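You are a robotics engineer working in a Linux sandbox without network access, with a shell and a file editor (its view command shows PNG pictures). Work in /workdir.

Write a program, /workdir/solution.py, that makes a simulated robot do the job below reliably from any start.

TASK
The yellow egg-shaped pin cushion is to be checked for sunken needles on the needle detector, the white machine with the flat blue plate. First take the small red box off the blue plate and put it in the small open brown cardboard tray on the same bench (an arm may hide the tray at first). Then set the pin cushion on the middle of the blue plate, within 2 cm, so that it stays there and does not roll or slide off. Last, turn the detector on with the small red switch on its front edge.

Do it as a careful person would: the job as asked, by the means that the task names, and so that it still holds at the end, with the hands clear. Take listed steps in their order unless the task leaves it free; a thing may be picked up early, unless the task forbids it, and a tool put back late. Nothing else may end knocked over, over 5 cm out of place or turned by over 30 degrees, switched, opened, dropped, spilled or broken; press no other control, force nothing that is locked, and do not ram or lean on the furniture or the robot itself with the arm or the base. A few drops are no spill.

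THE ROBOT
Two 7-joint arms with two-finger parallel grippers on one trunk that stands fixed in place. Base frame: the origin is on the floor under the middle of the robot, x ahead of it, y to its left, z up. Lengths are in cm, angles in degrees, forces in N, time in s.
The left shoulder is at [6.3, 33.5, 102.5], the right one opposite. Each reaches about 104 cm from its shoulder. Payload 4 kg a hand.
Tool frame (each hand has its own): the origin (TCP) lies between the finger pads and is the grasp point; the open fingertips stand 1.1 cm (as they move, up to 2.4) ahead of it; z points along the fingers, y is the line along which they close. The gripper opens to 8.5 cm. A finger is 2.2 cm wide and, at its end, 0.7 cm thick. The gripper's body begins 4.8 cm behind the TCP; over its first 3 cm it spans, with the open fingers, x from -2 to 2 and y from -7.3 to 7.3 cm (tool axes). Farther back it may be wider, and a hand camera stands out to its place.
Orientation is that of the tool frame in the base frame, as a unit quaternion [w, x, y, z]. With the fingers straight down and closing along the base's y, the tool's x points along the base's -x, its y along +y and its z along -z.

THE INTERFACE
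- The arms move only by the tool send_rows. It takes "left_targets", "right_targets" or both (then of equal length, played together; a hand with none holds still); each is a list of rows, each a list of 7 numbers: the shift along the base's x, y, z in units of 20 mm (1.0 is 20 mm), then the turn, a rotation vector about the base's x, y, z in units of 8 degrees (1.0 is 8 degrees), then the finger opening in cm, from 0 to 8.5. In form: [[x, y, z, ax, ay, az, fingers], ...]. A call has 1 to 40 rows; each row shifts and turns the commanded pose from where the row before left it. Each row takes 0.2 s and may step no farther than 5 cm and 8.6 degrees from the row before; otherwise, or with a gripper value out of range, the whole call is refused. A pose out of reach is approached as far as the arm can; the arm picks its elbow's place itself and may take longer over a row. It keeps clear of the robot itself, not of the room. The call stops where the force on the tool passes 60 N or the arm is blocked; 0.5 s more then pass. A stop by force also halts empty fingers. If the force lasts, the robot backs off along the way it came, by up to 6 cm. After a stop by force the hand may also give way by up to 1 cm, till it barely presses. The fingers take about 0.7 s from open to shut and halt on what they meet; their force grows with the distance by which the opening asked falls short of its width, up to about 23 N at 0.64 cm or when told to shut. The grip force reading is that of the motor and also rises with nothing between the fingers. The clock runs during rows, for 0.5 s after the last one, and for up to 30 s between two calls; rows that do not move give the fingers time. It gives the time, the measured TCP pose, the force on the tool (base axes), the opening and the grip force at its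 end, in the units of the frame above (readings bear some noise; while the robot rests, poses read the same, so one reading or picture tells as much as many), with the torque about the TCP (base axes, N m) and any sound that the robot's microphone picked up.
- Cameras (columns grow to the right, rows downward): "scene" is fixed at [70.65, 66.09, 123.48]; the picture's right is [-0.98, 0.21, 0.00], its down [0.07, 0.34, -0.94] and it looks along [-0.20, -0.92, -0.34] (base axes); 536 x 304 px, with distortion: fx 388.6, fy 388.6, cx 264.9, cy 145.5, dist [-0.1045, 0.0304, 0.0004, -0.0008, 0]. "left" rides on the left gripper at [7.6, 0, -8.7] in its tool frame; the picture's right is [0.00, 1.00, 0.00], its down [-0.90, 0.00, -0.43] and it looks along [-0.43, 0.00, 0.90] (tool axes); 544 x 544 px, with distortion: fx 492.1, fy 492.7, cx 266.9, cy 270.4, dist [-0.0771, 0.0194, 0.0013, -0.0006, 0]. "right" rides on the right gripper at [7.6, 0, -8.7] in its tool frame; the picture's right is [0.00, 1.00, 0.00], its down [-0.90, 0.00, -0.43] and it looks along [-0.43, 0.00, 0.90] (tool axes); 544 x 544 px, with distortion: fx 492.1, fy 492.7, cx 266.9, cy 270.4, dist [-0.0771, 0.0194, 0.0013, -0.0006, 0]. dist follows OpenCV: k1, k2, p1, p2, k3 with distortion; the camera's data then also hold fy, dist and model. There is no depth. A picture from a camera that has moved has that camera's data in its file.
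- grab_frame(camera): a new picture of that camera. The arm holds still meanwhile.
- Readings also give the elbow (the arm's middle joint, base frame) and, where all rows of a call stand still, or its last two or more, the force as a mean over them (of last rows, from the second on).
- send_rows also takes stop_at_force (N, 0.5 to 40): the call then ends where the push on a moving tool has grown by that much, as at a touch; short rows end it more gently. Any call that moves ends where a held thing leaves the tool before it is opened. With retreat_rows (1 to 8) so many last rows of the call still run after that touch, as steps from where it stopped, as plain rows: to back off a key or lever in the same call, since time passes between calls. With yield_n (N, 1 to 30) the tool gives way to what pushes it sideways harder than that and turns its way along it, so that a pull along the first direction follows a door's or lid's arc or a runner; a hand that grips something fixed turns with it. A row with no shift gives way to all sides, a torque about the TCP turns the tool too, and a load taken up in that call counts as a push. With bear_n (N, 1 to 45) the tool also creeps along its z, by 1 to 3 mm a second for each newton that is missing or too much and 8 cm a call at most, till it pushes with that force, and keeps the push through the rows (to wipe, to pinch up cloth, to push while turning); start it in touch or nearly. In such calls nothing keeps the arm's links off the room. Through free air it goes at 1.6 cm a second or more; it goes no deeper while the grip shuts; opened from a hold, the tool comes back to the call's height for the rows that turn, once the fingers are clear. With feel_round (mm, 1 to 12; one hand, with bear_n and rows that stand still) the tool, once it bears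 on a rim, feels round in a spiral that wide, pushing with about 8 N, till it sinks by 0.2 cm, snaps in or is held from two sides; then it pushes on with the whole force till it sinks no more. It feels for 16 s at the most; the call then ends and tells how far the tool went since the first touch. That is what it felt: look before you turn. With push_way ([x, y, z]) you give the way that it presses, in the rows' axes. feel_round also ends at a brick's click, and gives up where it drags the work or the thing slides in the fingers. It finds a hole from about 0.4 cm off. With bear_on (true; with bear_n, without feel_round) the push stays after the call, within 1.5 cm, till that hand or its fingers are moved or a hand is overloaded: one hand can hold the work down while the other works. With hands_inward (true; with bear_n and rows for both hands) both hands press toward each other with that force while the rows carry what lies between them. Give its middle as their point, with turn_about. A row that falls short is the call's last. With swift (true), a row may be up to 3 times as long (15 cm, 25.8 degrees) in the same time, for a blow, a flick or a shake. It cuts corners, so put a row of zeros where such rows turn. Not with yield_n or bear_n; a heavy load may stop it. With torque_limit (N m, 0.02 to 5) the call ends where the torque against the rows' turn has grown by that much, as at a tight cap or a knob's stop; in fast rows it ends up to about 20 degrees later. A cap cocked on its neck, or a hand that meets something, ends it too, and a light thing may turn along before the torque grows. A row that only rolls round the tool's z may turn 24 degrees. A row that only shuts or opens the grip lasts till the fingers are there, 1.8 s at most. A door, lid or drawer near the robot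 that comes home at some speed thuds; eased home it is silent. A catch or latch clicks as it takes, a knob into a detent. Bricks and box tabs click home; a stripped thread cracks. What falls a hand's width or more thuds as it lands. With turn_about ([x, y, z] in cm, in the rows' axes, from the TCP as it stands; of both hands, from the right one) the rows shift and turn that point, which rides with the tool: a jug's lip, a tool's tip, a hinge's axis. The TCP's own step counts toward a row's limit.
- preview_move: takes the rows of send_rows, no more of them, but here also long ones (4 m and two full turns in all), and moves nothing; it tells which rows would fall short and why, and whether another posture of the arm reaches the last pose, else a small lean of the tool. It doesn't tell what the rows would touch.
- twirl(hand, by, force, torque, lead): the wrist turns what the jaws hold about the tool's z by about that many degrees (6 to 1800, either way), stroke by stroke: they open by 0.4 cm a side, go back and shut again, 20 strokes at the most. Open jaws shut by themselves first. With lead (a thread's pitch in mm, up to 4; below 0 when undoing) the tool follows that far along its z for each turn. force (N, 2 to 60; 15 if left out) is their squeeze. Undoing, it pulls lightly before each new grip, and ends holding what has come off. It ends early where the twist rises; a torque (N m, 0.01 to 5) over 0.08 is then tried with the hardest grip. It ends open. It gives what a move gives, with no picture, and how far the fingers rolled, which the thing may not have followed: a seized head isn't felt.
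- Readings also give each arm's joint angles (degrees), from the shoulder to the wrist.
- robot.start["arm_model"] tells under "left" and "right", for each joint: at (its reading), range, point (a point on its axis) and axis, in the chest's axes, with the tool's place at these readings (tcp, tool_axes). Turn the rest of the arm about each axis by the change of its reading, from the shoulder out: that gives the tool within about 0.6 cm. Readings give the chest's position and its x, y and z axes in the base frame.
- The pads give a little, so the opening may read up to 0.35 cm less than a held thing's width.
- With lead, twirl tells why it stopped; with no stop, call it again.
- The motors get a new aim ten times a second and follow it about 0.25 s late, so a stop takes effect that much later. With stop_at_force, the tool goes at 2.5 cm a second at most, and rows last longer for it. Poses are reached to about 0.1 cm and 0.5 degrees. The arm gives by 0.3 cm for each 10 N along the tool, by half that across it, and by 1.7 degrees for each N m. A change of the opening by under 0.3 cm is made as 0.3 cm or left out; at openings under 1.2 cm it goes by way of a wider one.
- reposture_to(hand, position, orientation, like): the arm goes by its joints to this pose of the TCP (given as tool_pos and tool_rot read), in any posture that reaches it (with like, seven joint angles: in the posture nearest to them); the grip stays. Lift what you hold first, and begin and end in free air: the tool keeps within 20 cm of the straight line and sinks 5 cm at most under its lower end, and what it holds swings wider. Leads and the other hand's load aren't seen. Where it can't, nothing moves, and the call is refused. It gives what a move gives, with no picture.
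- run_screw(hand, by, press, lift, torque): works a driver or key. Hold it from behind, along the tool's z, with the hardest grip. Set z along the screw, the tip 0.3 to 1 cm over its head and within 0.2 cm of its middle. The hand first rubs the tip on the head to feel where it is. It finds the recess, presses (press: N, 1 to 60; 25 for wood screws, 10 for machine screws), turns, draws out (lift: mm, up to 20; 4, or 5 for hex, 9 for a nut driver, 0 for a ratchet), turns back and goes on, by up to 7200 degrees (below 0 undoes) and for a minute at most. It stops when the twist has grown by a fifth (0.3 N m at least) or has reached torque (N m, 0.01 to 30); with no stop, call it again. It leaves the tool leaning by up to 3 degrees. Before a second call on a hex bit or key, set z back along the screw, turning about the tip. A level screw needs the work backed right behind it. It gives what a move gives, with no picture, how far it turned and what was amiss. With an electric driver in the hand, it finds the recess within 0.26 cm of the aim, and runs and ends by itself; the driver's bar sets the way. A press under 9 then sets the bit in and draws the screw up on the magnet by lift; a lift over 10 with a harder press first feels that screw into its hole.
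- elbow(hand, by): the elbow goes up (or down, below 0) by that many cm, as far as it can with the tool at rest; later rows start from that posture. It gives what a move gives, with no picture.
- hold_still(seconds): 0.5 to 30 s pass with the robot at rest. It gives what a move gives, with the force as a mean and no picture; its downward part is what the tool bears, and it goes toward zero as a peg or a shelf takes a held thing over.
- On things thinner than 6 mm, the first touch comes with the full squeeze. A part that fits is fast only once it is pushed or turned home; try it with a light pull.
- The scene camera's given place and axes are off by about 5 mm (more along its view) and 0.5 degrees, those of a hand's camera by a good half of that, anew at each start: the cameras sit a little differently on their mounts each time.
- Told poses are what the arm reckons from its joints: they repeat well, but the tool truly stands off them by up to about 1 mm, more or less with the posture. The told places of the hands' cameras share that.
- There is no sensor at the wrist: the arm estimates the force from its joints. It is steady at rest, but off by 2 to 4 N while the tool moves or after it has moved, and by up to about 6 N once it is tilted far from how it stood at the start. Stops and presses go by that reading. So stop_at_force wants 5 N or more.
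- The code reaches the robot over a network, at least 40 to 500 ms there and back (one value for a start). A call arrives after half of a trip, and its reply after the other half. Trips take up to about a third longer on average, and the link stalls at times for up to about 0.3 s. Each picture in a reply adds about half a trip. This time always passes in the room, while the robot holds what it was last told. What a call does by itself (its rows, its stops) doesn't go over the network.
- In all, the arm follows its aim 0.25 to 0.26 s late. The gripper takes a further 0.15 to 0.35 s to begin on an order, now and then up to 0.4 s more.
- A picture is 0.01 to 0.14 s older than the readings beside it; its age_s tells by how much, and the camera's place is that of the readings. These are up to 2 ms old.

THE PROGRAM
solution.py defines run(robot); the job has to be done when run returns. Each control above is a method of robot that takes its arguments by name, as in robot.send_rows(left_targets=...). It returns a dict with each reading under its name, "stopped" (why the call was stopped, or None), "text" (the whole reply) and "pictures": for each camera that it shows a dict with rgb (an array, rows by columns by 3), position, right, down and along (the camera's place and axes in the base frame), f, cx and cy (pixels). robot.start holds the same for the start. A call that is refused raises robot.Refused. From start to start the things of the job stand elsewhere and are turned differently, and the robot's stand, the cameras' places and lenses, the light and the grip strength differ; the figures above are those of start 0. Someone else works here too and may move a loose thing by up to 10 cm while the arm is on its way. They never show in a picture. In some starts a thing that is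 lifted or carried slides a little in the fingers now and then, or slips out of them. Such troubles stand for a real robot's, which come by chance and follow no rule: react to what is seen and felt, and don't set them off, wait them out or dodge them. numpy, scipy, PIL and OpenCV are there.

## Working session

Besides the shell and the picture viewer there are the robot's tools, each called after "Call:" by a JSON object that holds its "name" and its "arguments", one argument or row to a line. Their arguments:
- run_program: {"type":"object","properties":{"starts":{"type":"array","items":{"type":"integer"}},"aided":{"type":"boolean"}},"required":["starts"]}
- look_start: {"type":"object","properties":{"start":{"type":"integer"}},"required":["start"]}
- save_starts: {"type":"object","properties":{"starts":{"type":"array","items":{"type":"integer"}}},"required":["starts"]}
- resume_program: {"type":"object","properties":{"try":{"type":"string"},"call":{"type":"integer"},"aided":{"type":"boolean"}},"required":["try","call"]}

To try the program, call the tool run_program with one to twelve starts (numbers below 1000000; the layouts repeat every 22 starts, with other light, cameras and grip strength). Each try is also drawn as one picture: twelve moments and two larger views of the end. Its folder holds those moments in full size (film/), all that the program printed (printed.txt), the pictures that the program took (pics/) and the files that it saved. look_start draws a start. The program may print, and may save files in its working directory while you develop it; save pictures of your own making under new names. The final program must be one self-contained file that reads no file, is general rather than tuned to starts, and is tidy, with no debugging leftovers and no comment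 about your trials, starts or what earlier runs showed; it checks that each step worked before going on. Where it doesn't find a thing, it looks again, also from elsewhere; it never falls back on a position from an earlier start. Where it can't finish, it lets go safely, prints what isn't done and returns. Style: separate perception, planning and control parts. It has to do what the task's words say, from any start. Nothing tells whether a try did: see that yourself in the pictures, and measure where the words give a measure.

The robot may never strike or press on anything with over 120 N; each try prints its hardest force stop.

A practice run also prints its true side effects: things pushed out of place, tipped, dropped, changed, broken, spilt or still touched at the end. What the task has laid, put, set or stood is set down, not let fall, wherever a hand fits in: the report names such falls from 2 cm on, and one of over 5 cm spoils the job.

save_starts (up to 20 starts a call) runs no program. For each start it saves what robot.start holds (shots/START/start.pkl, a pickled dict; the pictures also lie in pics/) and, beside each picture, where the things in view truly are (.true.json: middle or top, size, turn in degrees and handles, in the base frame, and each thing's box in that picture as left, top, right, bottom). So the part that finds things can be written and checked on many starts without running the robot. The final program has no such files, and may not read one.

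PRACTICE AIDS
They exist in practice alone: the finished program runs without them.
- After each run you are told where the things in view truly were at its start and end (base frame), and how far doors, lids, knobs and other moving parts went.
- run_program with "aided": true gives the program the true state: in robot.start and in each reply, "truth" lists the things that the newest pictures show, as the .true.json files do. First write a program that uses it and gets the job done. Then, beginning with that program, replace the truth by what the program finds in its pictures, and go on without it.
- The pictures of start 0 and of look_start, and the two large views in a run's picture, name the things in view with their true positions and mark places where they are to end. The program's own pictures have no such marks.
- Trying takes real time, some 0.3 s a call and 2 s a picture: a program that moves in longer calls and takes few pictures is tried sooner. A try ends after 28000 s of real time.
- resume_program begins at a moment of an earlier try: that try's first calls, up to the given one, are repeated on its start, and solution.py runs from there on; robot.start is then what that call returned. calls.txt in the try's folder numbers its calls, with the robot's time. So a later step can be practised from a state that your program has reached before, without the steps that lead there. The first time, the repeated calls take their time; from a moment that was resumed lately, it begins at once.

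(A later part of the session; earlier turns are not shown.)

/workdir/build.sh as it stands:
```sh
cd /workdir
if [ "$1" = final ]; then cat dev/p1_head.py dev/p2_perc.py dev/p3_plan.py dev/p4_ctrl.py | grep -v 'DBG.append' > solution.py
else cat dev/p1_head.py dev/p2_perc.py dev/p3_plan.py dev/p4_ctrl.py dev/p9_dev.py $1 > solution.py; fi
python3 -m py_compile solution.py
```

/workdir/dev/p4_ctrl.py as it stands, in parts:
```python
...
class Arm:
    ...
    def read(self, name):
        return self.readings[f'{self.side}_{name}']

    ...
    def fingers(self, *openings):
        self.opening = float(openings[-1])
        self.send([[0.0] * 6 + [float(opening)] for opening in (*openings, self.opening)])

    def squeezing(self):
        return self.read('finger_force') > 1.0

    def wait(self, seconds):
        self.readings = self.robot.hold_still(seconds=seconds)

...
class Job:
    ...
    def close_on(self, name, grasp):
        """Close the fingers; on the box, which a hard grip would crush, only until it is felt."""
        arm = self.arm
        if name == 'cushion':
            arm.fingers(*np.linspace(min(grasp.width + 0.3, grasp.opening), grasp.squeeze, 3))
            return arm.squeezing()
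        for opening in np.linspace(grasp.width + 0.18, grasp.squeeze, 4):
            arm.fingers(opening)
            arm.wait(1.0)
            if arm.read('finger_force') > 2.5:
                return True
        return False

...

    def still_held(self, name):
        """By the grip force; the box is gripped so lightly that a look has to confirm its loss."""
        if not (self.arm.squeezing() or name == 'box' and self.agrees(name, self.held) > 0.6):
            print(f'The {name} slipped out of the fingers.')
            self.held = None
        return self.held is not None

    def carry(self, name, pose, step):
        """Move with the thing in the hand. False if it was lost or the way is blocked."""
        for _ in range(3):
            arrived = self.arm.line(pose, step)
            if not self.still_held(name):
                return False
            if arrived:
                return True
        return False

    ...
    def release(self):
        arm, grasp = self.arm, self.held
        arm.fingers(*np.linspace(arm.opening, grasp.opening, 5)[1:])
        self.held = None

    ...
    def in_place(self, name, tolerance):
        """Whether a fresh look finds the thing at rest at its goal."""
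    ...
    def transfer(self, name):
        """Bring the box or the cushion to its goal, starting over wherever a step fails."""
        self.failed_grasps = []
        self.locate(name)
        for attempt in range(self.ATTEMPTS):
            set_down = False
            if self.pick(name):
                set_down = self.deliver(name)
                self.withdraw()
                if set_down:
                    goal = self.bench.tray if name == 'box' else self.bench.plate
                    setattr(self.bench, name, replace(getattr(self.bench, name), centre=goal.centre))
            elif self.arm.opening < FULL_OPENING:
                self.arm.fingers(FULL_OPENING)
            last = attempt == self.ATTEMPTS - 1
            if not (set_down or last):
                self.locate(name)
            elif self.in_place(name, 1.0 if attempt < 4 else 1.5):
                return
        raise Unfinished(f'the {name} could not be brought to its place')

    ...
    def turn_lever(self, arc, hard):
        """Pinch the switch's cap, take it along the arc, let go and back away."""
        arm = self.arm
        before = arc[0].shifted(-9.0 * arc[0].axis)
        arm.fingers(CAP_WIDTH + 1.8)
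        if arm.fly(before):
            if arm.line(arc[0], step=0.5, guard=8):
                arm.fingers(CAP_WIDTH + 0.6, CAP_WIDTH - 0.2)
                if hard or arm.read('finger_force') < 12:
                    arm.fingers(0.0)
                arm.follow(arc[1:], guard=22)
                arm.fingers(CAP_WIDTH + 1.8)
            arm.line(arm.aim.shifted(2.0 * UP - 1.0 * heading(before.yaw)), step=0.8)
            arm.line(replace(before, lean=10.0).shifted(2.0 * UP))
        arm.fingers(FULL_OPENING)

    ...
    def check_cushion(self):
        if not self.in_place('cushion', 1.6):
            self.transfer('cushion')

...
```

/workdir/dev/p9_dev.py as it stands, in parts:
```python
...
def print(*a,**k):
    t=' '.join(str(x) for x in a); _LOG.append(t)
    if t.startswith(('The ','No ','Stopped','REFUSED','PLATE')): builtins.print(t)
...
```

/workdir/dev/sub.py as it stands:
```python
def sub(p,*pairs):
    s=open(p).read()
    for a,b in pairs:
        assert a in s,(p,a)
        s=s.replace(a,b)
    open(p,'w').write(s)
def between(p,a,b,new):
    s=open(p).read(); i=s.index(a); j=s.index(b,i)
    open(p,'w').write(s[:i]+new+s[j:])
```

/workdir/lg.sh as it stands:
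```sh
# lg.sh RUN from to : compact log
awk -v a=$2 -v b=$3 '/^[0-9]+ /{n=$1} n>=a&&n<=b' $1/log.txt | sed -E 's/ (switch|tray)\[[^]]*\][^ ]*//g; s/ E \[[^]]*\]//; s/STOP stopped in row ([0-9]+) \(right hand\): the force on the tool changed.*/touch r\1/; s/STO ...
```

```bash
cd /workdir && bash lg.sh runs/015_start31 26 135 | grep -v "^ box"
```

```text
26 hold 77.7 [73.03, -44.95, 85.57] F [-0.4, 1.1, 1.3] op 5.7 5.6 
27 send 79.6 [73.05, -45.0, 88.96] F [-1.1, 0.5, 0.3] op 5.7 5.9 
28 send 84.8 [61.18, -8.51, 88.86] F [0.7, 0.7, -0.4] op 5.7 5.7 
29 PIC9 box[61.6, -8.5, 87.4]-102.0/0 cushion[52.2, -23.6, 80.7]91.0/0
 shows_tray True [(0.88)]
30 send 88.9 [61.17, -8.47, 82.63] F [-0.9, 0.8, 0.4] op 5.7 5.8 
31 send 93.1 [61.13, -8.48, 80.84] F [0.2, 0.2, 0.6] op 5.7 5.9 touch r17
32 send 95.9 [61.16, -8.45, 80.83] F [0.3, 0.5, 0.0] op 8.51 0.0 
33 send 98.2 [61.12, -8.48, 90.85] F [0.2, 0.2, 0.4] op 8.51 0.0 
34 repo 100.0 [57.85, -8.59, 102.47] F [-1.0, 1.4, 0.2] op 8.51 0.1 
35 PIC10 box[61.6, -8.5, 79.4]-102.0/0 cushion[52.2, -23.6, 80.7]91.0/0
Done: put the red box in the tray.
36 repo 104.7 [48.43, -23.48, 102.64] F [-0.1, 0.6, 0.4] op 8.51 0.1 
37 PIC11 box[61.6, -8.5, 79.4]-102.0/0 cushion[52.2, -23.6, 80.7]91.0/0
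 cushion B[ 52.1 -23.49 80.85] 1 [9. 7. 5.5] 
 plan_grasp G P[ 52.2 -23.49 80.48] 1 15 op 8.5 w 7.0 firm True 
38 repo 112.1 [52.18, -23.48, 90.45] F [0.6, 0.2, 0.8] op 8.51 0.0 
39 PIC12 box[61.6, -8.5, 79.4]-102.0/0 cushion[52.2, -23.6, 80.7]91.0/0
 cushion B[ 52.1 -23.57 80.85] -0 [9. 7. 5.5] 
 plan_grasp G P[ 52.2 -23.57 80.48] -0 15 op 8.5 w 7.0 firm True 
40 send 116.2 [52.2, -23.6, 90.51] F [-0.2, 0.0, 0.7] op 8.51 0.0 
41 send 121.1 [52.21, -23.6, 80.47] F [0.8, 0.3, 1.2] op 8.51 0.1 
42 PIC13 box[61.6, -8.5, 79.4]-102.0/0 cushion[52.2, -23.6, 80.7]91.0/0
 agreement 0.98 
43 send 125.0 [52.3, -23.57, 80.97] F [0.3, 1.9, 4.6] op 4.64 1.3 
44 send 128.6 [52.21, -23.61, 87.93] F [-0.4, 0.8, 0.8] op 4.83 0.3 LEFT r10
The cushion slipped out of the fingers.
45 send 130.9 [52.21, -23.56, 97.97] F [-0.3, 0.1, -1.2] op 4.83 0.2 
46 send 132.7 [52.17, -23.61, 97.94] F [0.4, 0.6, -1.0] op 8.51 0.0 
47 repo 135.9 [48.42, -23.59, 102.64] F [-0.3, 0.1, 0.2] op 8.51 0.2 
48 PIC14 box[61.7, -8.2, 79.4]-103.0/0 cushion[52.1, -18.2, 81.2]-145.0/131
 cushion B[ 52.04 -18.02 80.85] 114 [9. 7. 5.5] 
49 repo 139.2 [48.36, -18.0, 102.63] F [-0.8, 0.1, 0.0] op 8.51 0.0 
50 PIC15 box[61.7, -8.2, 79.4]-103.0/0 cushion[52.1, -18.2, 81.2]-145.0/131
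 cushion B[ 52.01 -18.14 80.85] 115 [9. 7. 5.5] 
 plan_grasp G P[ 52.04 -18.03 80.45] 79 15 op 8.5 w 8.1 firm True 
51 repo 151.3 [51.99, -18.04, 90.47] F [0.0, -0.4, -0.3] op 8.51 0.0 
52 PIC16 box[61.7, -8.2, 79.4]-103.0/0 cushion[52.1, -18.2, 81.2]-145.0/131
 cushion B[ 52.15 -18.08 81.41] 119 [9. 6.5 6.6] 
 plan_grasp G P[ 52.16 -17.97 81.01] 83 15 op 8.5 w 7.8 firm True 
53 send 157.2 [52.14, -17.96, 90.97] F [-2.2, 2.5, 0.2] op 8.51 0.1 
54 send 162.2 [52.17, -17.96, 80.89] F [0.0, 0.8, -0.4] op 8.51 0.0 
55 PIC17 box[61.7, -8.2, 79.4]-103.0/0 cushion[52.1, -18.2, 81.2]-144.0/131
 agreement 0.95 
56 send 165.4 [52.28, -18.07, 81.51] F [-1.4, -0.3, 11.2] op 5.31 18.6 
57 send 168.3 [52.2, -18.01, 88.51] F [-1.5, -0.1, -1.2] op 5.25 15.3 
58 send 173.5 [73.36, -45.01, 88.46] F [0.3, 0.9, 0.8] op 5.15 0.0 LEFT r20
The cushion slipped out of the fingers.
59 send 175.8 [73.32, -44.97, 98.5] F [1.1, 1.5, -0.7] op 4.93 5.3 
60 send 177.7 [73.32, -44.97, 98.48] F [1.0, 1.5, -0.2] op 8.51 0.1 ['heard: thud']
61 repo 182.7 [48.41, -18.06, 103.21] F [0.0, 0.8, 0.6] op 8.51 0.0 
62 PIC18 box[61.8, -8.2, 79.4]-103.0/0 cushion[70.7, -36.9, 86.3]-106.0/76
63 repo 186.5 [57.49, -14.89, 111.84] F [-1.0, 0.5, 0.9] op 8.51 0.1 
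64 PIC19 box[61.8, -8.2, 79.4]-103.0/0 cushion[70.7, -36.9, 86.3]-106.0/76
65 repo 191.7 [65.54, -42.92, 111.65] F [0.6, 1.1, -0.9] op 8.51 0.1 
66 PIC20 box[61.8, -8.2, 79.4]-103.0/0 cushion[70.7, -36.9, 86.3]-106.0/76
 cushion B[ 70.33 -36.67 86.6 ] 31 [9. 5.7 7. ] 
67 repo 194.6 [66.63, -36.66, 108.37] F [0.5, 1.6, -0.4] op 8.51 0.0 
68 PIC21 box[61.8, -8.2, 79.4]-103.0/0 cushion[70.7, -36.9, 86.3]-106.0/76
 cushion B[ 70.39 -36.7 86.59] 32 [9. 5.8 7. ] 
 plan_grasp G P[ 70.48 -36.64 86.19] 32 15 op 8.5 w 5.8 firm True 
69 repo 200.1 [70.5, -36.64, 96.18] F [0.0, 0.7, 0.1] op 8.51 0.2 
70 PIC22 box[61.8, -8.2, 79.4]-103.0/0 cushion[70.7, -36.9, 86.3]-106.0/76
 cushion B[ 70.42 -36.74 86.58] 32 [9. 5.9 7. ] 
 plan_grasp G P[ 70.52 -36.69 86.18] 32 15 op 8.5 w 5.9 firm True 
71 send 203.2 [70.49, -36.71, 96.16] F [-0.4, 0.6, -0.4] op 8.51 0.1 
72 send 208.1 [70.53, -36.71, 86.11] F [-1.5, 1.1, 0.4] op 8.51 0.1 
73 PIC23 box[61.8, -8.2, 79.4]-103.0/0 cushion[70.7, -36.9, 86.3]-106.0/76
 agreement 0.93 
74 send 212.2 [70.53, -36.76, 86.4] F [-0.3, -0.1, 3.4] op 3.87 13.9 
75 send 213.9 [70.47, -36.71, 88.68] F [0.0, 1.0, -0.7] op 3.87 11.6 
76 send 216.5 [73.39, -44.87, 88.6] F [0.0, 0.3, -0.7] op 3.87 11.3 
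77 send 217.8 [73.38, -44.95, 87.92] F [-1.3, 1.4, -0.2] op 3.87 11.5 
78 send 221.6 [73.41, -44.9, 86.41] F [-0.5, 0.9, 1.1] op 3.87 12.2 touch r15
79 send 224.4 [73.42, -44.89, 86.41] F [-0.8, 1.1, 0.7] op 8.51 0.0 
80 send 226.7 [73.34, -44.92, 96.41] F [0.8, 1.3, 0.0] op 8.51 0.1 
81 repo 228.6 [69.2, -44.85, 104.89] F [-0.1, 1.1, 0.6] op 8.51 0.0 
82 PIC24 box[61.8, -8.2, 79.4]-103.0/0 cushion[73.9, -44.1, 86.3]-148.0/76
 cushion B[ 73.7 -43.74 86.58] 170 [9. 5.9 7. ] 
83 hold 232.3 [69.2, -44.86, 104.89] F [0.1, 0.9, 0.7] op 8.51 0.1 
84 PIC25 box[61.8, -8.2, 79.4]-103.0/0 cushion[73.9, -44.1, 86.3]-148.0/76
 plan_grasp G P[ 73.8 -43.76 86.18] -10 15 op 8.5 w 5.9 firm True 
85 repo 236.2 [73.84, -43.77, 96.16] F [0.1, 0.7, -0.3] op 8.51 0.0 
86 PIC26 box[61.8, -8.2, 79.4]-103.0/0 cushion[73.9, -44.1, 86.3]-148.0/76
 cushion B[ 73.75 -43.74 86.59] 166 [9. 5.8 7. ] 
 plan_grasp G P[ 73.86 -43.77 86.19] -14 15 op 8.5 w 5.8 firm True 
87 send 239.0 [73.83, -43.73, 96.24] F [0.3, 0.1, 0.3] op 8.51 0.1 
88 send 244.0 [73.84, -43.81, 86.17] F [-0.5, 1.0, 0.1] op 8.48 0.1 
89 PIC27 box[61.8, -8.2, 79.4]-103.0/0 cushion[73.9, -44.1, 86.3]-148.0/76
 agreement 0.96 
90 send 247.5 [73.84, -43.79, 86.37] F [-0.6, 1.8, 2.0] op 3.87 9.5 
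91 send 249.2 [73.79, -43.75, 88.66] F [-0.3, 0.1, 0.4] op 3.84 11.9 
92 send 250.4 [73.35, -44.91, 88.61] F [1.4, 1.2, 0.8] op 3.84 12.3 
93 send 251.7 [73.34, -44.89, 87.97] F [-0.1, -0.3, -0.6] op 3.84 12.0 
94 send 255.5 [73.42, -44.88, 86.38] F [-0.7, 0.8, 0.1] op 3.84 11.8 touch r15
95 send 258.3 [73.42, -44.86, 86.37] F [-0.6, 0.8, -0.1] op 8.51 0.1 
96 send 260.6 [73.39, -44.87, 96.36] F [-0.9, 1.2, -0.6] op 8.51 0.0 
97 repo 262.8 [69.24, -44.87, 104.97] F [-0.6, 1.1, -0.2] op 8.51 0.0 
98 PIC28 box[61.8, -8.2, 79.4]-103.0/0 cushion[74.2, -44.2, 86.3]-147.0/76
 cushion B[ 73.96 -43.79 86.58] 170 [9. 5.9 7. ] 
99 hold 266.3 [69.23, -44.86, 104.91] F [-0.3, 0.8, -0.3] op 8.51 0.1 
100 PIC29 box[61.8, -8.2, 79.4]-103.0/0 cushion[74.2, -44.2, 86.3]-147.0/76
 plan_grasp G P[ 74.07 -43.81 86.18] -10 15 op 8.5 w 5.9 firm True 
101 repo 270.2 [74.07, -43.83, 96.14] F [0.1, 1.5, 0.5] op 8.51 0.0 
102 PIC30 box[61.8, -8.2, 79.4]-103.0/0 cushion[74.2, -44.2, 86.3]-147.0/76
 cushion B[ 74.04 -43.78 86.59] 166 [9. 5.8 7. ] 
 plan_grasp G P[ 74.15 -43.81 86.19] -14 15 op 8.5 w 5.8 firm True 
103 send 273.2 [74.17, -43.8, 96.19] F [0.3, 1.3, -0.2] op 8.51 0.1 
104 send 278.1 [74.17, -43.79, 86.11] F [-0.7, 0.3, -0.1] op 8.51 0.0 
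105 PIC31 box[61.8, -8.2, 79.4]-103.0/0 cushion[74.2, -44.2, 86.3]-147.0/76
 agreement 0.95 
106 send 281.6 [74.17, -43.78, 86.41] F [-0.1, 0.4, 4.4] op 3.36 28.4 
107 send 283.9 [74.16, -43.79, 88.64] F [-0.2, 1.9, -1.5] op 4.0 18.6 
108 send 285.7 [73.39, -44.88, 88.68] F [-0.6, 0.5, 0.0] op 3.81 12.6 
109 send 287.5 [73.4, -44.86, 87.97] F [0.7, 1.0, 0.0] op 3.87 11.4 
110 send 291.4 [73.48, -44.86, 86.41] F [1.0, -0.2, 1.4] op 3.84 11.5 touch r15
111 send 294.3 [73.36, -44.91, 86.41] F [0.4, 0.3, 0.1] op 8.48 0.1 
112 send 296.5 [73.36, -44.89, 96.39] F [-0.8, -0.2, -1.1] op 8.48 0.1 
113 repo 298.7 [69.19, -44.83, 104.95] F [-0.7, 0.7, -0.9] op 8.48 0.0 
114 PIC32 box[61.8, -8.2, 79.4]-103.0/0 cushion[74.6, -44.2, 86.3]-148.0/76
 cushion B[ 74.45 -43.83 86.58] 170 [9. 5.9 7. ] 
115 hold 302.2 [69.19, -44.86, 104.9] F [-0.7, 0.9, -0.6] op 8.48 0.0 
116 PIC33 box[61.8, -8.2, 79.4]-103.0/0 cushion[74.6, -44.2, 86.3]-148.0/76
 plan_grasp G P[ 74.55 -43.85 86.18] -10 15 op 8.5 w 5.9 firm True 
117 repo 306.1 [74.6, -43.86, 96.11] F [0.5, 0.1, 1.1] op 8.48 0.0 
118 PIC34 box[61.8, -8.2, 79.4]-103.0/0 cushion[74.6, -44.2, 86.3]-148.0/76
 cushion B[ 74.51 -43.82 86.59] 165 [9. 5.8 7. ] 
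 plan_grasp G P[ 74.62 -43.85 86.19] -15 15 op 8.5 w 5.8 firm True 
119 send 309.0 [74.6, -43.83, 96.29] F [0.8, 0.8, 0.6] op 8.48 0.2 
120 send 313.9 [74.5, -43.84, 86.24] F [1.8, 1.9, 1.5] op 8.48 0.0 
121 PIC35 box[61.8, -8.2, 79.4]-103.0/0 cushion[74.6, -44.2, 86.3]-148.0/76
 agreement 0.95 
122 send 317.4 [74.54, -43.88, 86.43] F [-0.3, 1.3, 5.4] op 3.49 35.9 
123 send 319.6 [74.56, -43.87, 88.73] F [1.2, 0.4, -1.5] op 3.81 14.7 
124 send 321.0 [73.36, -44.91, 88.74] F [-0.4, 0.6, 0.1] op 3.81 13.3 
125 send 322.2 [73.36, -44.87, 87.97] F [-0.2, 0.1, -0.5] op 3.81 12.8 
126 send 326.4 [73.41, -44.89, 86.25] F [0.9, 1.5, 0.8] op 3.81 12.5 touch r16
127 send 329.2 [73.41, -44.86, 86.24] F [0.5, 1.9, 0.3] op 8.51 0.1 
128 send 331.4 [73.39, -44.91, 96.29] F [0.9, 0.6, -0.3] op 8.51 0.0 
129 repo 333.7 [69.2, -44.88, 104.96] F [1.2, 1.5, 0.0] op 8.51 0.1 
130 PIC36 box[61.8, -8.2, 79.4]-103.0/0 cushion[74.3, -44.1, 86.3]-149.0/76
 cushion B[ 74.1 -43.76 86.58] 169 [9. 5.9 7. ] 
131 hold 337.3 [69.22, -44.87, 104.92] F [1.3, 1.5, -0.1] op 8.51 0.0 
132 PIC37 box[61.8, -8.2, 79.4]-103.0/0 cushion[74.3, -44.1, 86.3]-149.0/76
Done: set the pin cushion on the middle of the plate.
133 repo 347.7 [48.71, -41.87, 93.68] F [-1.7, 1.6, 1.3] op 8.51 0.0 
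134 PIC38 box[61.8, -8.2, 79.4]-103.0/0 cushion[74.3, -44.1, 86.3]-149.0/76
135 repo 359.3 [52.87, -49.88, 93.07] F [-0.6, 0.4, 0.2] op 8.51 0.1 
```

View /workdir/runs/015_start31/film.png

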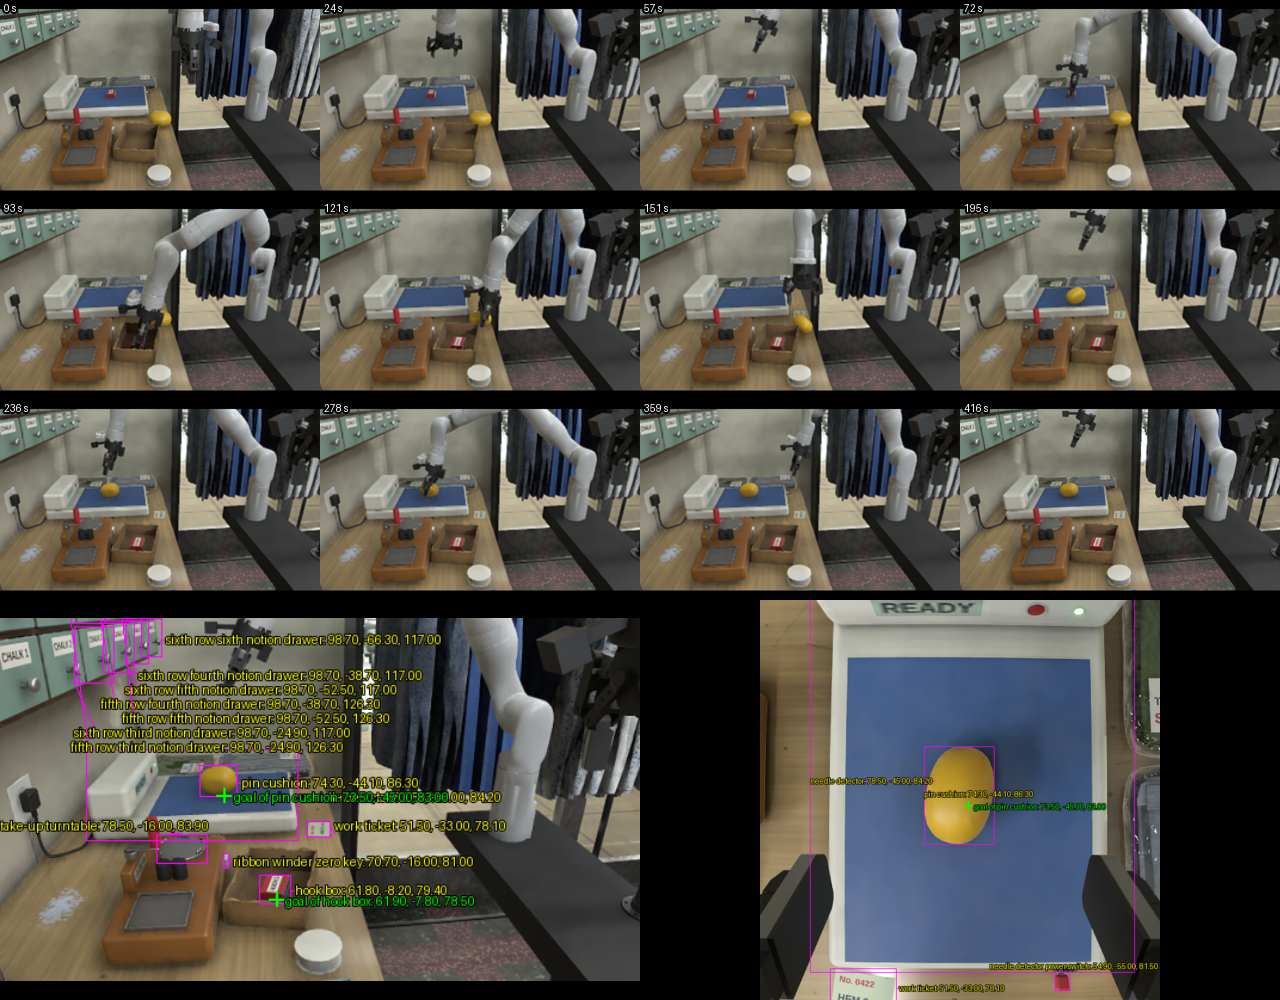

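```bash
cd /workdir && bash lg.sh runs/015_start22 20 92 | grep -v "^ box\|^ cushion\|repo\|plan_grasp"; echo; grep -h "held thing left" runs/0{07,10,15}*/{log,printed}.txt 2>/dev/null | sed -E 's/ F \[[^]]*\]//; s/ E \[[^]]*\]//; s/\(right hand.*//' | sort -u
```

```text
20 PIC8 box[73.5, -40.0, 84.1]-90.0/0 cushion[61.9, -15.9, 80.7]5.0/0
 agreement 0.91 
21 send 68.3 [73.08, -40.06, 85.55] F [-0.3, 1.4, 0.6] op 6.24 0.1 
22 hold 70.1 [73.08, -40.06, 85.55] F [-0.2, 1.2, 0.6] op 6.24 0.1 
23 send 71.3 [73.08, -40.05, 85.56] F [-0.4, 1.3, 0.7] op 5.96 7.6 
24 hold 73.1 [73.09, -40.05, 85.59] F [-0.4, 1.4, 0.9] op 5.96 6.6 
25 send 74.8 [73.03, -40.0, 88.64] F [0.7, -1.1, -0.5] op 6.48 2.2 LEFT r4
26 send 75.8 [73.03, -40.0, 88.64] F [0.7, -0.9, -0.4] op 5.88 0.0 
27 PIC9 box[73.5, -40.0, 84.1]-90.0/0 cushion[61.9, -15.9, 80.7]5.0/0
 agreement 0.60 
The box slipped out of the fingers.
28 send 78.6 [73.03, -40.05, 98.64] F [0.0, 1.1, 0.7] op 5.88 0.2 
29 send 80.4 [73.05, -40.02, 98.61] F [-0.2, 1.0, 0.9] op 8.48 0.0 
31 PIC10 box[73.5, -40.0, 84.1]-90.0/0 cushion[61.9, -15.9, 80.7]5.0/0
33 PIC11 box[73.5, -40.0, 84.1]-90.0/0 cushion[61.9, -15.9, 80.7]5.0/0
34 send 87.5 [73.08, -40.02, 95.6] F [0.2, 0.6, 0.5] op 8.48 0.1 
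35 send 92.4 [73.09, -40.05, 85.58] F [1.0, 1.0, 0.6] op 8.48 0.0 
36 PIC12 box[73.5, -40.0, 84.1]-90.0/0 cushion[61.9, -15.9, 80.7]5.0/0
 agreement 0.93 
37 send 94.6 [73.09, -40.06, 85.57] F [0.3, 0.9, 0.3] op 6.2 0.0 
38 hold 96.4 [73.09, -40.06, 85.58] F [0.3, 1.1, 0.2] op 6.2 0.1 
39 send 98.2 [73.09, -40.06, 85.59] F [0.4, 1.0, 0.0] op 5.96 4.9 
40 hold 100.0 [73.06, -40.08, 85.53] F [0.2, 1.9, -0.6] op 6.0 2.3 
41 send 101.5 [73.06, -40.08, 85.53] F [0.2, 2.1, -0.2] op 5.92 10.2 
42 hold 103.3 [73.06, -40.08, 85.53] F [0.1, 1.9, -0.3] op 5.92 10.0 
43 send 105.0 [73.12, -40.06, 88.6] F [0.8, 1.7, -0.3] op 5.92 9.7 
44 send 110.9 [55.81, -0.31, 88.51] F [0.2, 1.7, 0.9] op 5.92 10.0 
45 PIC13 box[55.9, -0.7, 86.6]-168.0/0 cushion[61.9, -15.9, 80.7]5.0/0
 shows_tray True [(0.73)]
46 send 114.7 [55.84, -0.28, 82.66] F [-0.3, 0.7, -0.1] op 5.92 9.8 
47 send 118.0 [55.84, -0.3, 81.34] F [-1.3, -0.4, 0.9] op 5.92 10.3 touch r12
48 send 119.6 [55.85, -0.29, 81.34] F [-1.3, -0.4, 1.0] op 5.92 10.1 touch r4
49 send 122.4 [55.84, -0.29, 81.34] F [-1.2, -0.2, 0.7] op 8.52 0.1 
50 send 124.7 [55.82, -0.32, 91.38] F [-0.1, -1.5, 1.0] op 8.52 0.0 
52 PIC14 box[55.9, -0.8, 79.4]-168.0/0 cushion[61.9, -15.9, 80.7]5.0/0
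Done: put the red box in the tray.
54 PIC15 box[55.9, -0.8, 79.4]-168.0/0 cushion[61.9, -15.9, 80.7]5.0/0
56 PIC16 box[55.9, -0.8, 79.4]-168.0/0 cushion[61.9, -15.9, 80.7]5.0/0
57 send 150.2 [61.82, -15.67, 90.59] F [-1.2, 1.8, -0.7] op 8.52 0.0 
58 send 155.1 [61.78, -15.69, 80.47] F [1.2, 1.6, 1.1] op 8.52 0.0 
59 PIC17 box[55.9, -0.8, 79.4]-168.0/0 cushion[61.9, -15.9, 80.7]5.0/0
 agreement 0.97 
60 send 158.0 [61.82, -15.7, 80.88] F [0.6, -0.1, 5.3] op 5.4 8.9 
61 send 160.9 [61.79, -15.67, 88.03] F [0.3, 1.8, 0.2] op 5.16 8.8 
62 send 162.6 [64.58, -21.47, 87.97] F [-1.4, 1.8, -0.6] op 4.8 0.0 LEFT r6
The cushion slipped out of the fingers.
63 send 164.9 [64.59, -21.48, 98.02] F [-0.1, 0.5, -1.2] op 4.8 0.1 
64 send 166.8 [64.6, -21.47, 98.01] F [-0.1, 0.4, -1.2] op 8.48 0.1 
66 PIC18 box[55.9, -0.8, 79.4]-168.0/0 cushion[67.7, -21.2, 80.8]52.0/180
68 PIC19 box[55.9, -0.8, 79.4]-168.0/0 cushion[67.7, -21.2, 80.8]52.0/180
70 PIC20 box[55.9, -0.8, 79.4]-168.0/0 cushion[67.7, -21.2, 80.8]52.0/180
71 send 192.1 [67.58, -20.94, 90.53] F [0.9, 0.1, 0.4] op 8.48 0.1 
72 send 197.0 [67.63, -20.97, 80.41] F [1.9, 1.5, 0.9] op 8.48 0.0 
73 PIC21 box[55.9, -0.8, 79.4]-168.0/0 cushion[67.7, -21.2, 80.8]52.0/180
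 agreement 0.99 
74 send 199.8 [67.72, -21.01, 80.97] F [1.2, -1.1, 5.3] op 6.16 12.9 
75 send 202.3 [67.59, -20.96, 86.87] F [0.9, 1.6, -0.3] op 5.36 0.0 LEFT r9
The cushion slipped out of the fingers.
76 send 204.6 [67.6, -21.0, 96.95] F [-0.2, 0.7, -1.6] op 5.36 0.0 
77 send 206.4 [67.6, -20.99, 96.93] F [-0.3, 0.3, -1.2] op 8.52 0.1 
79 PIC22 box[55.9, -0.8, 79.4]-168.0/0 cushion[66.6, -19.6, 80.8]36.0/180
81 PIC23 box[55.9, -0.8, 79.4]-168.0/0 cushion[66.6, -19.6, 80.8]36.0/180
82 send 229.1 [66.52, -19.46, 90.4] F [1.2, 2.9, -0.4] op 8.52 0.1 
83 send 234.0 [66.56, -19.56, 80.39] F [0.3, 1.3, 0.2] op 8.52 0.1 
84 PIC24 box[55.9, -0.8, 79.4]-168.0/0 cushion[66.6, -19.6, 80.8]36.0/180
 agreement 0.98 
85 send 237.0 [66.59, -19.53, 80.88] F [-0.1, 0.1, 5.5] op 6.16 13.2 
86 send 240.0 [66.52, -19.44, 88.69] F [0.7, 1.5, -1.5] op 5.76 8.8 
87 send 244.8 [73.57, -39.81, 88.58] F [1.0, 1.0, -0.4] op 5.76 8.9 
88 send 246.5 [73.51, -39.87, 87.15] F [0.3, 0.2, -0.9] op 5.76 8.7 
89 send 249.7 [73.58, -39.8, 85.95] F [1.7, 0.5, 1.0] op 5.76 8.8 touch r11
90 send 251.5 [73.52, -39.86, 85.96] F [1.0, 0.0, 2.0] op 5.76 8.9 touch r5
91 send 254.5 [73.53, -39.86, 85.94] F [1.5, -0.2, 1.6] op 8.52 0.1 
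92 send 256.8 [73.55, -39.83, 96.02] F [0.5, 2.1, 0.6] op 8.52 0.1 

23 send 71.0 [70.22, -32.93, 89.11] op 5.24 0.0 STOP stopped in row 5 
25 send 74.8 [73.03, -40.0, 88.64] op 6.48 2.2 STOP stopped in row 4 
44 send 107.8 [62.65, -31.46, 88.62] op 4.87 0.1 STOP stopped in row 6 
44 send 128.6 [52.21, -23.61, 87.93] op 4.83 0.3 STOP stopped in row 10 
48 send 129.8 [52.19, -23.6, 84.84] op 5.41 1.5 STOP stopped in row 6 
49 send 116.8 [59.0, -17.75, 85.51] op 5.0 0.1 STOP stopped in row 7 
52 send 119.4 [59.02, -17.79, 86.97] op 3.8 0.0 STOP stopped in row 3 
52 send 138.4 [63.85, -17.51, 88.9] op 4.97 0.0 STOP stopped in row 11 
58 send 173.5 [73.36, -45.01, 88.46] op 5.15 0.0 STOP stopped in row 20 
62 send 162.6 [64.58, -21.47, 87.97] op 4.8 0.0 STOP stopped in row 6 
64 send 167.3 [66.39, -17.48, 86.17] op 5.01 0.0 STOP stopped in row 8 
75 send 202.3 [67.59, -20.96, 86.87] op 5.36 0.0 STOP stopped in row 9 
```

```bash
cd /workdir && python3 - <<'EOF'
import sys; sys.path.insert(0,'dev')
from sub import *
p='dev/p4_ctrl.py'
sub(p,("""    def squeezing(self):
        return self.read('finger_force') > 1.0
""","""    def grip(self, *openings):
        \"\"\"Close the fingers and let them settle: their force means nothing while they move.\"\"\"
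        self.fingers(*openings)
        self.wait(1.2)

    def squeezing(self, force=1.0):
        return self.read('finger_force') > force
"""),
("""            arm.fingers(*np.linspace(min(grasp.width + 0.3, grasp.opening), grasp.squeeze, 3))
            return arm.squeezing()
        for opening in np.linspace(grasp.width + 0.18, grasp.squeeze, 4):
            arm.fingers(opening)
            arm.wait(1.0)
            if arm.read('finger_force') > 2.5:
""","""            arm.grip(*np.linspace(min(grasp.width + 0.3, grasp.opening), grasp.squeeze, 3))
            return arm.squeezing()
        for opening in np.linspace(grasp.width + 0.18, grasp.squeeze, 4):
            arm.grip(opening)
            if arm.squeezing(2.5):
"""),
("if hard or arm.read('finger_force') < 12:","if hard or not arm.squeezing(12):"),
("1.0 if attempt < 4 else 1.5","1.2 if attempt < 3 else 1.5"),
("self.in_place('cushion', 1.6)","self.in_place('cushion', 1.55)"))
between(p,"    def still_held(self, name):","    def carry(self","""    def still_held(self, name):
        \"\"\"Whether the thing is in the hand. A hand that has lost it opens, so as not to snatch it up.\"\"\"
        arm = self.arm
        if arm.readings['stopped'] or not arm.squeezing():
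            arm.grip(arm.opening)
        if not arm.squeezing():
            arm.grip(arm.opening - 0.35)
        if not arm.squeezing():
            print(f'The {name} slipped out of the fingers.')
            self.release()
        return self.held is not None

""")
EOF
bash build.sh; cat > tr.py <<'EOF'
EOF
rm tr.py; grep -n "stopped" dev/p4_ctrl.py
```

```text
43:        return not self.readings['stopped'] and np.linalg.norm(self.aim.place - pose.place) < 1.0
49:            if self.readings['stopped']:
55:        """Pass through closely spaced poses. False if the arm was stopped on the way."""
230:        if arm.readings['stopped'] or not arm.squeezing():
```

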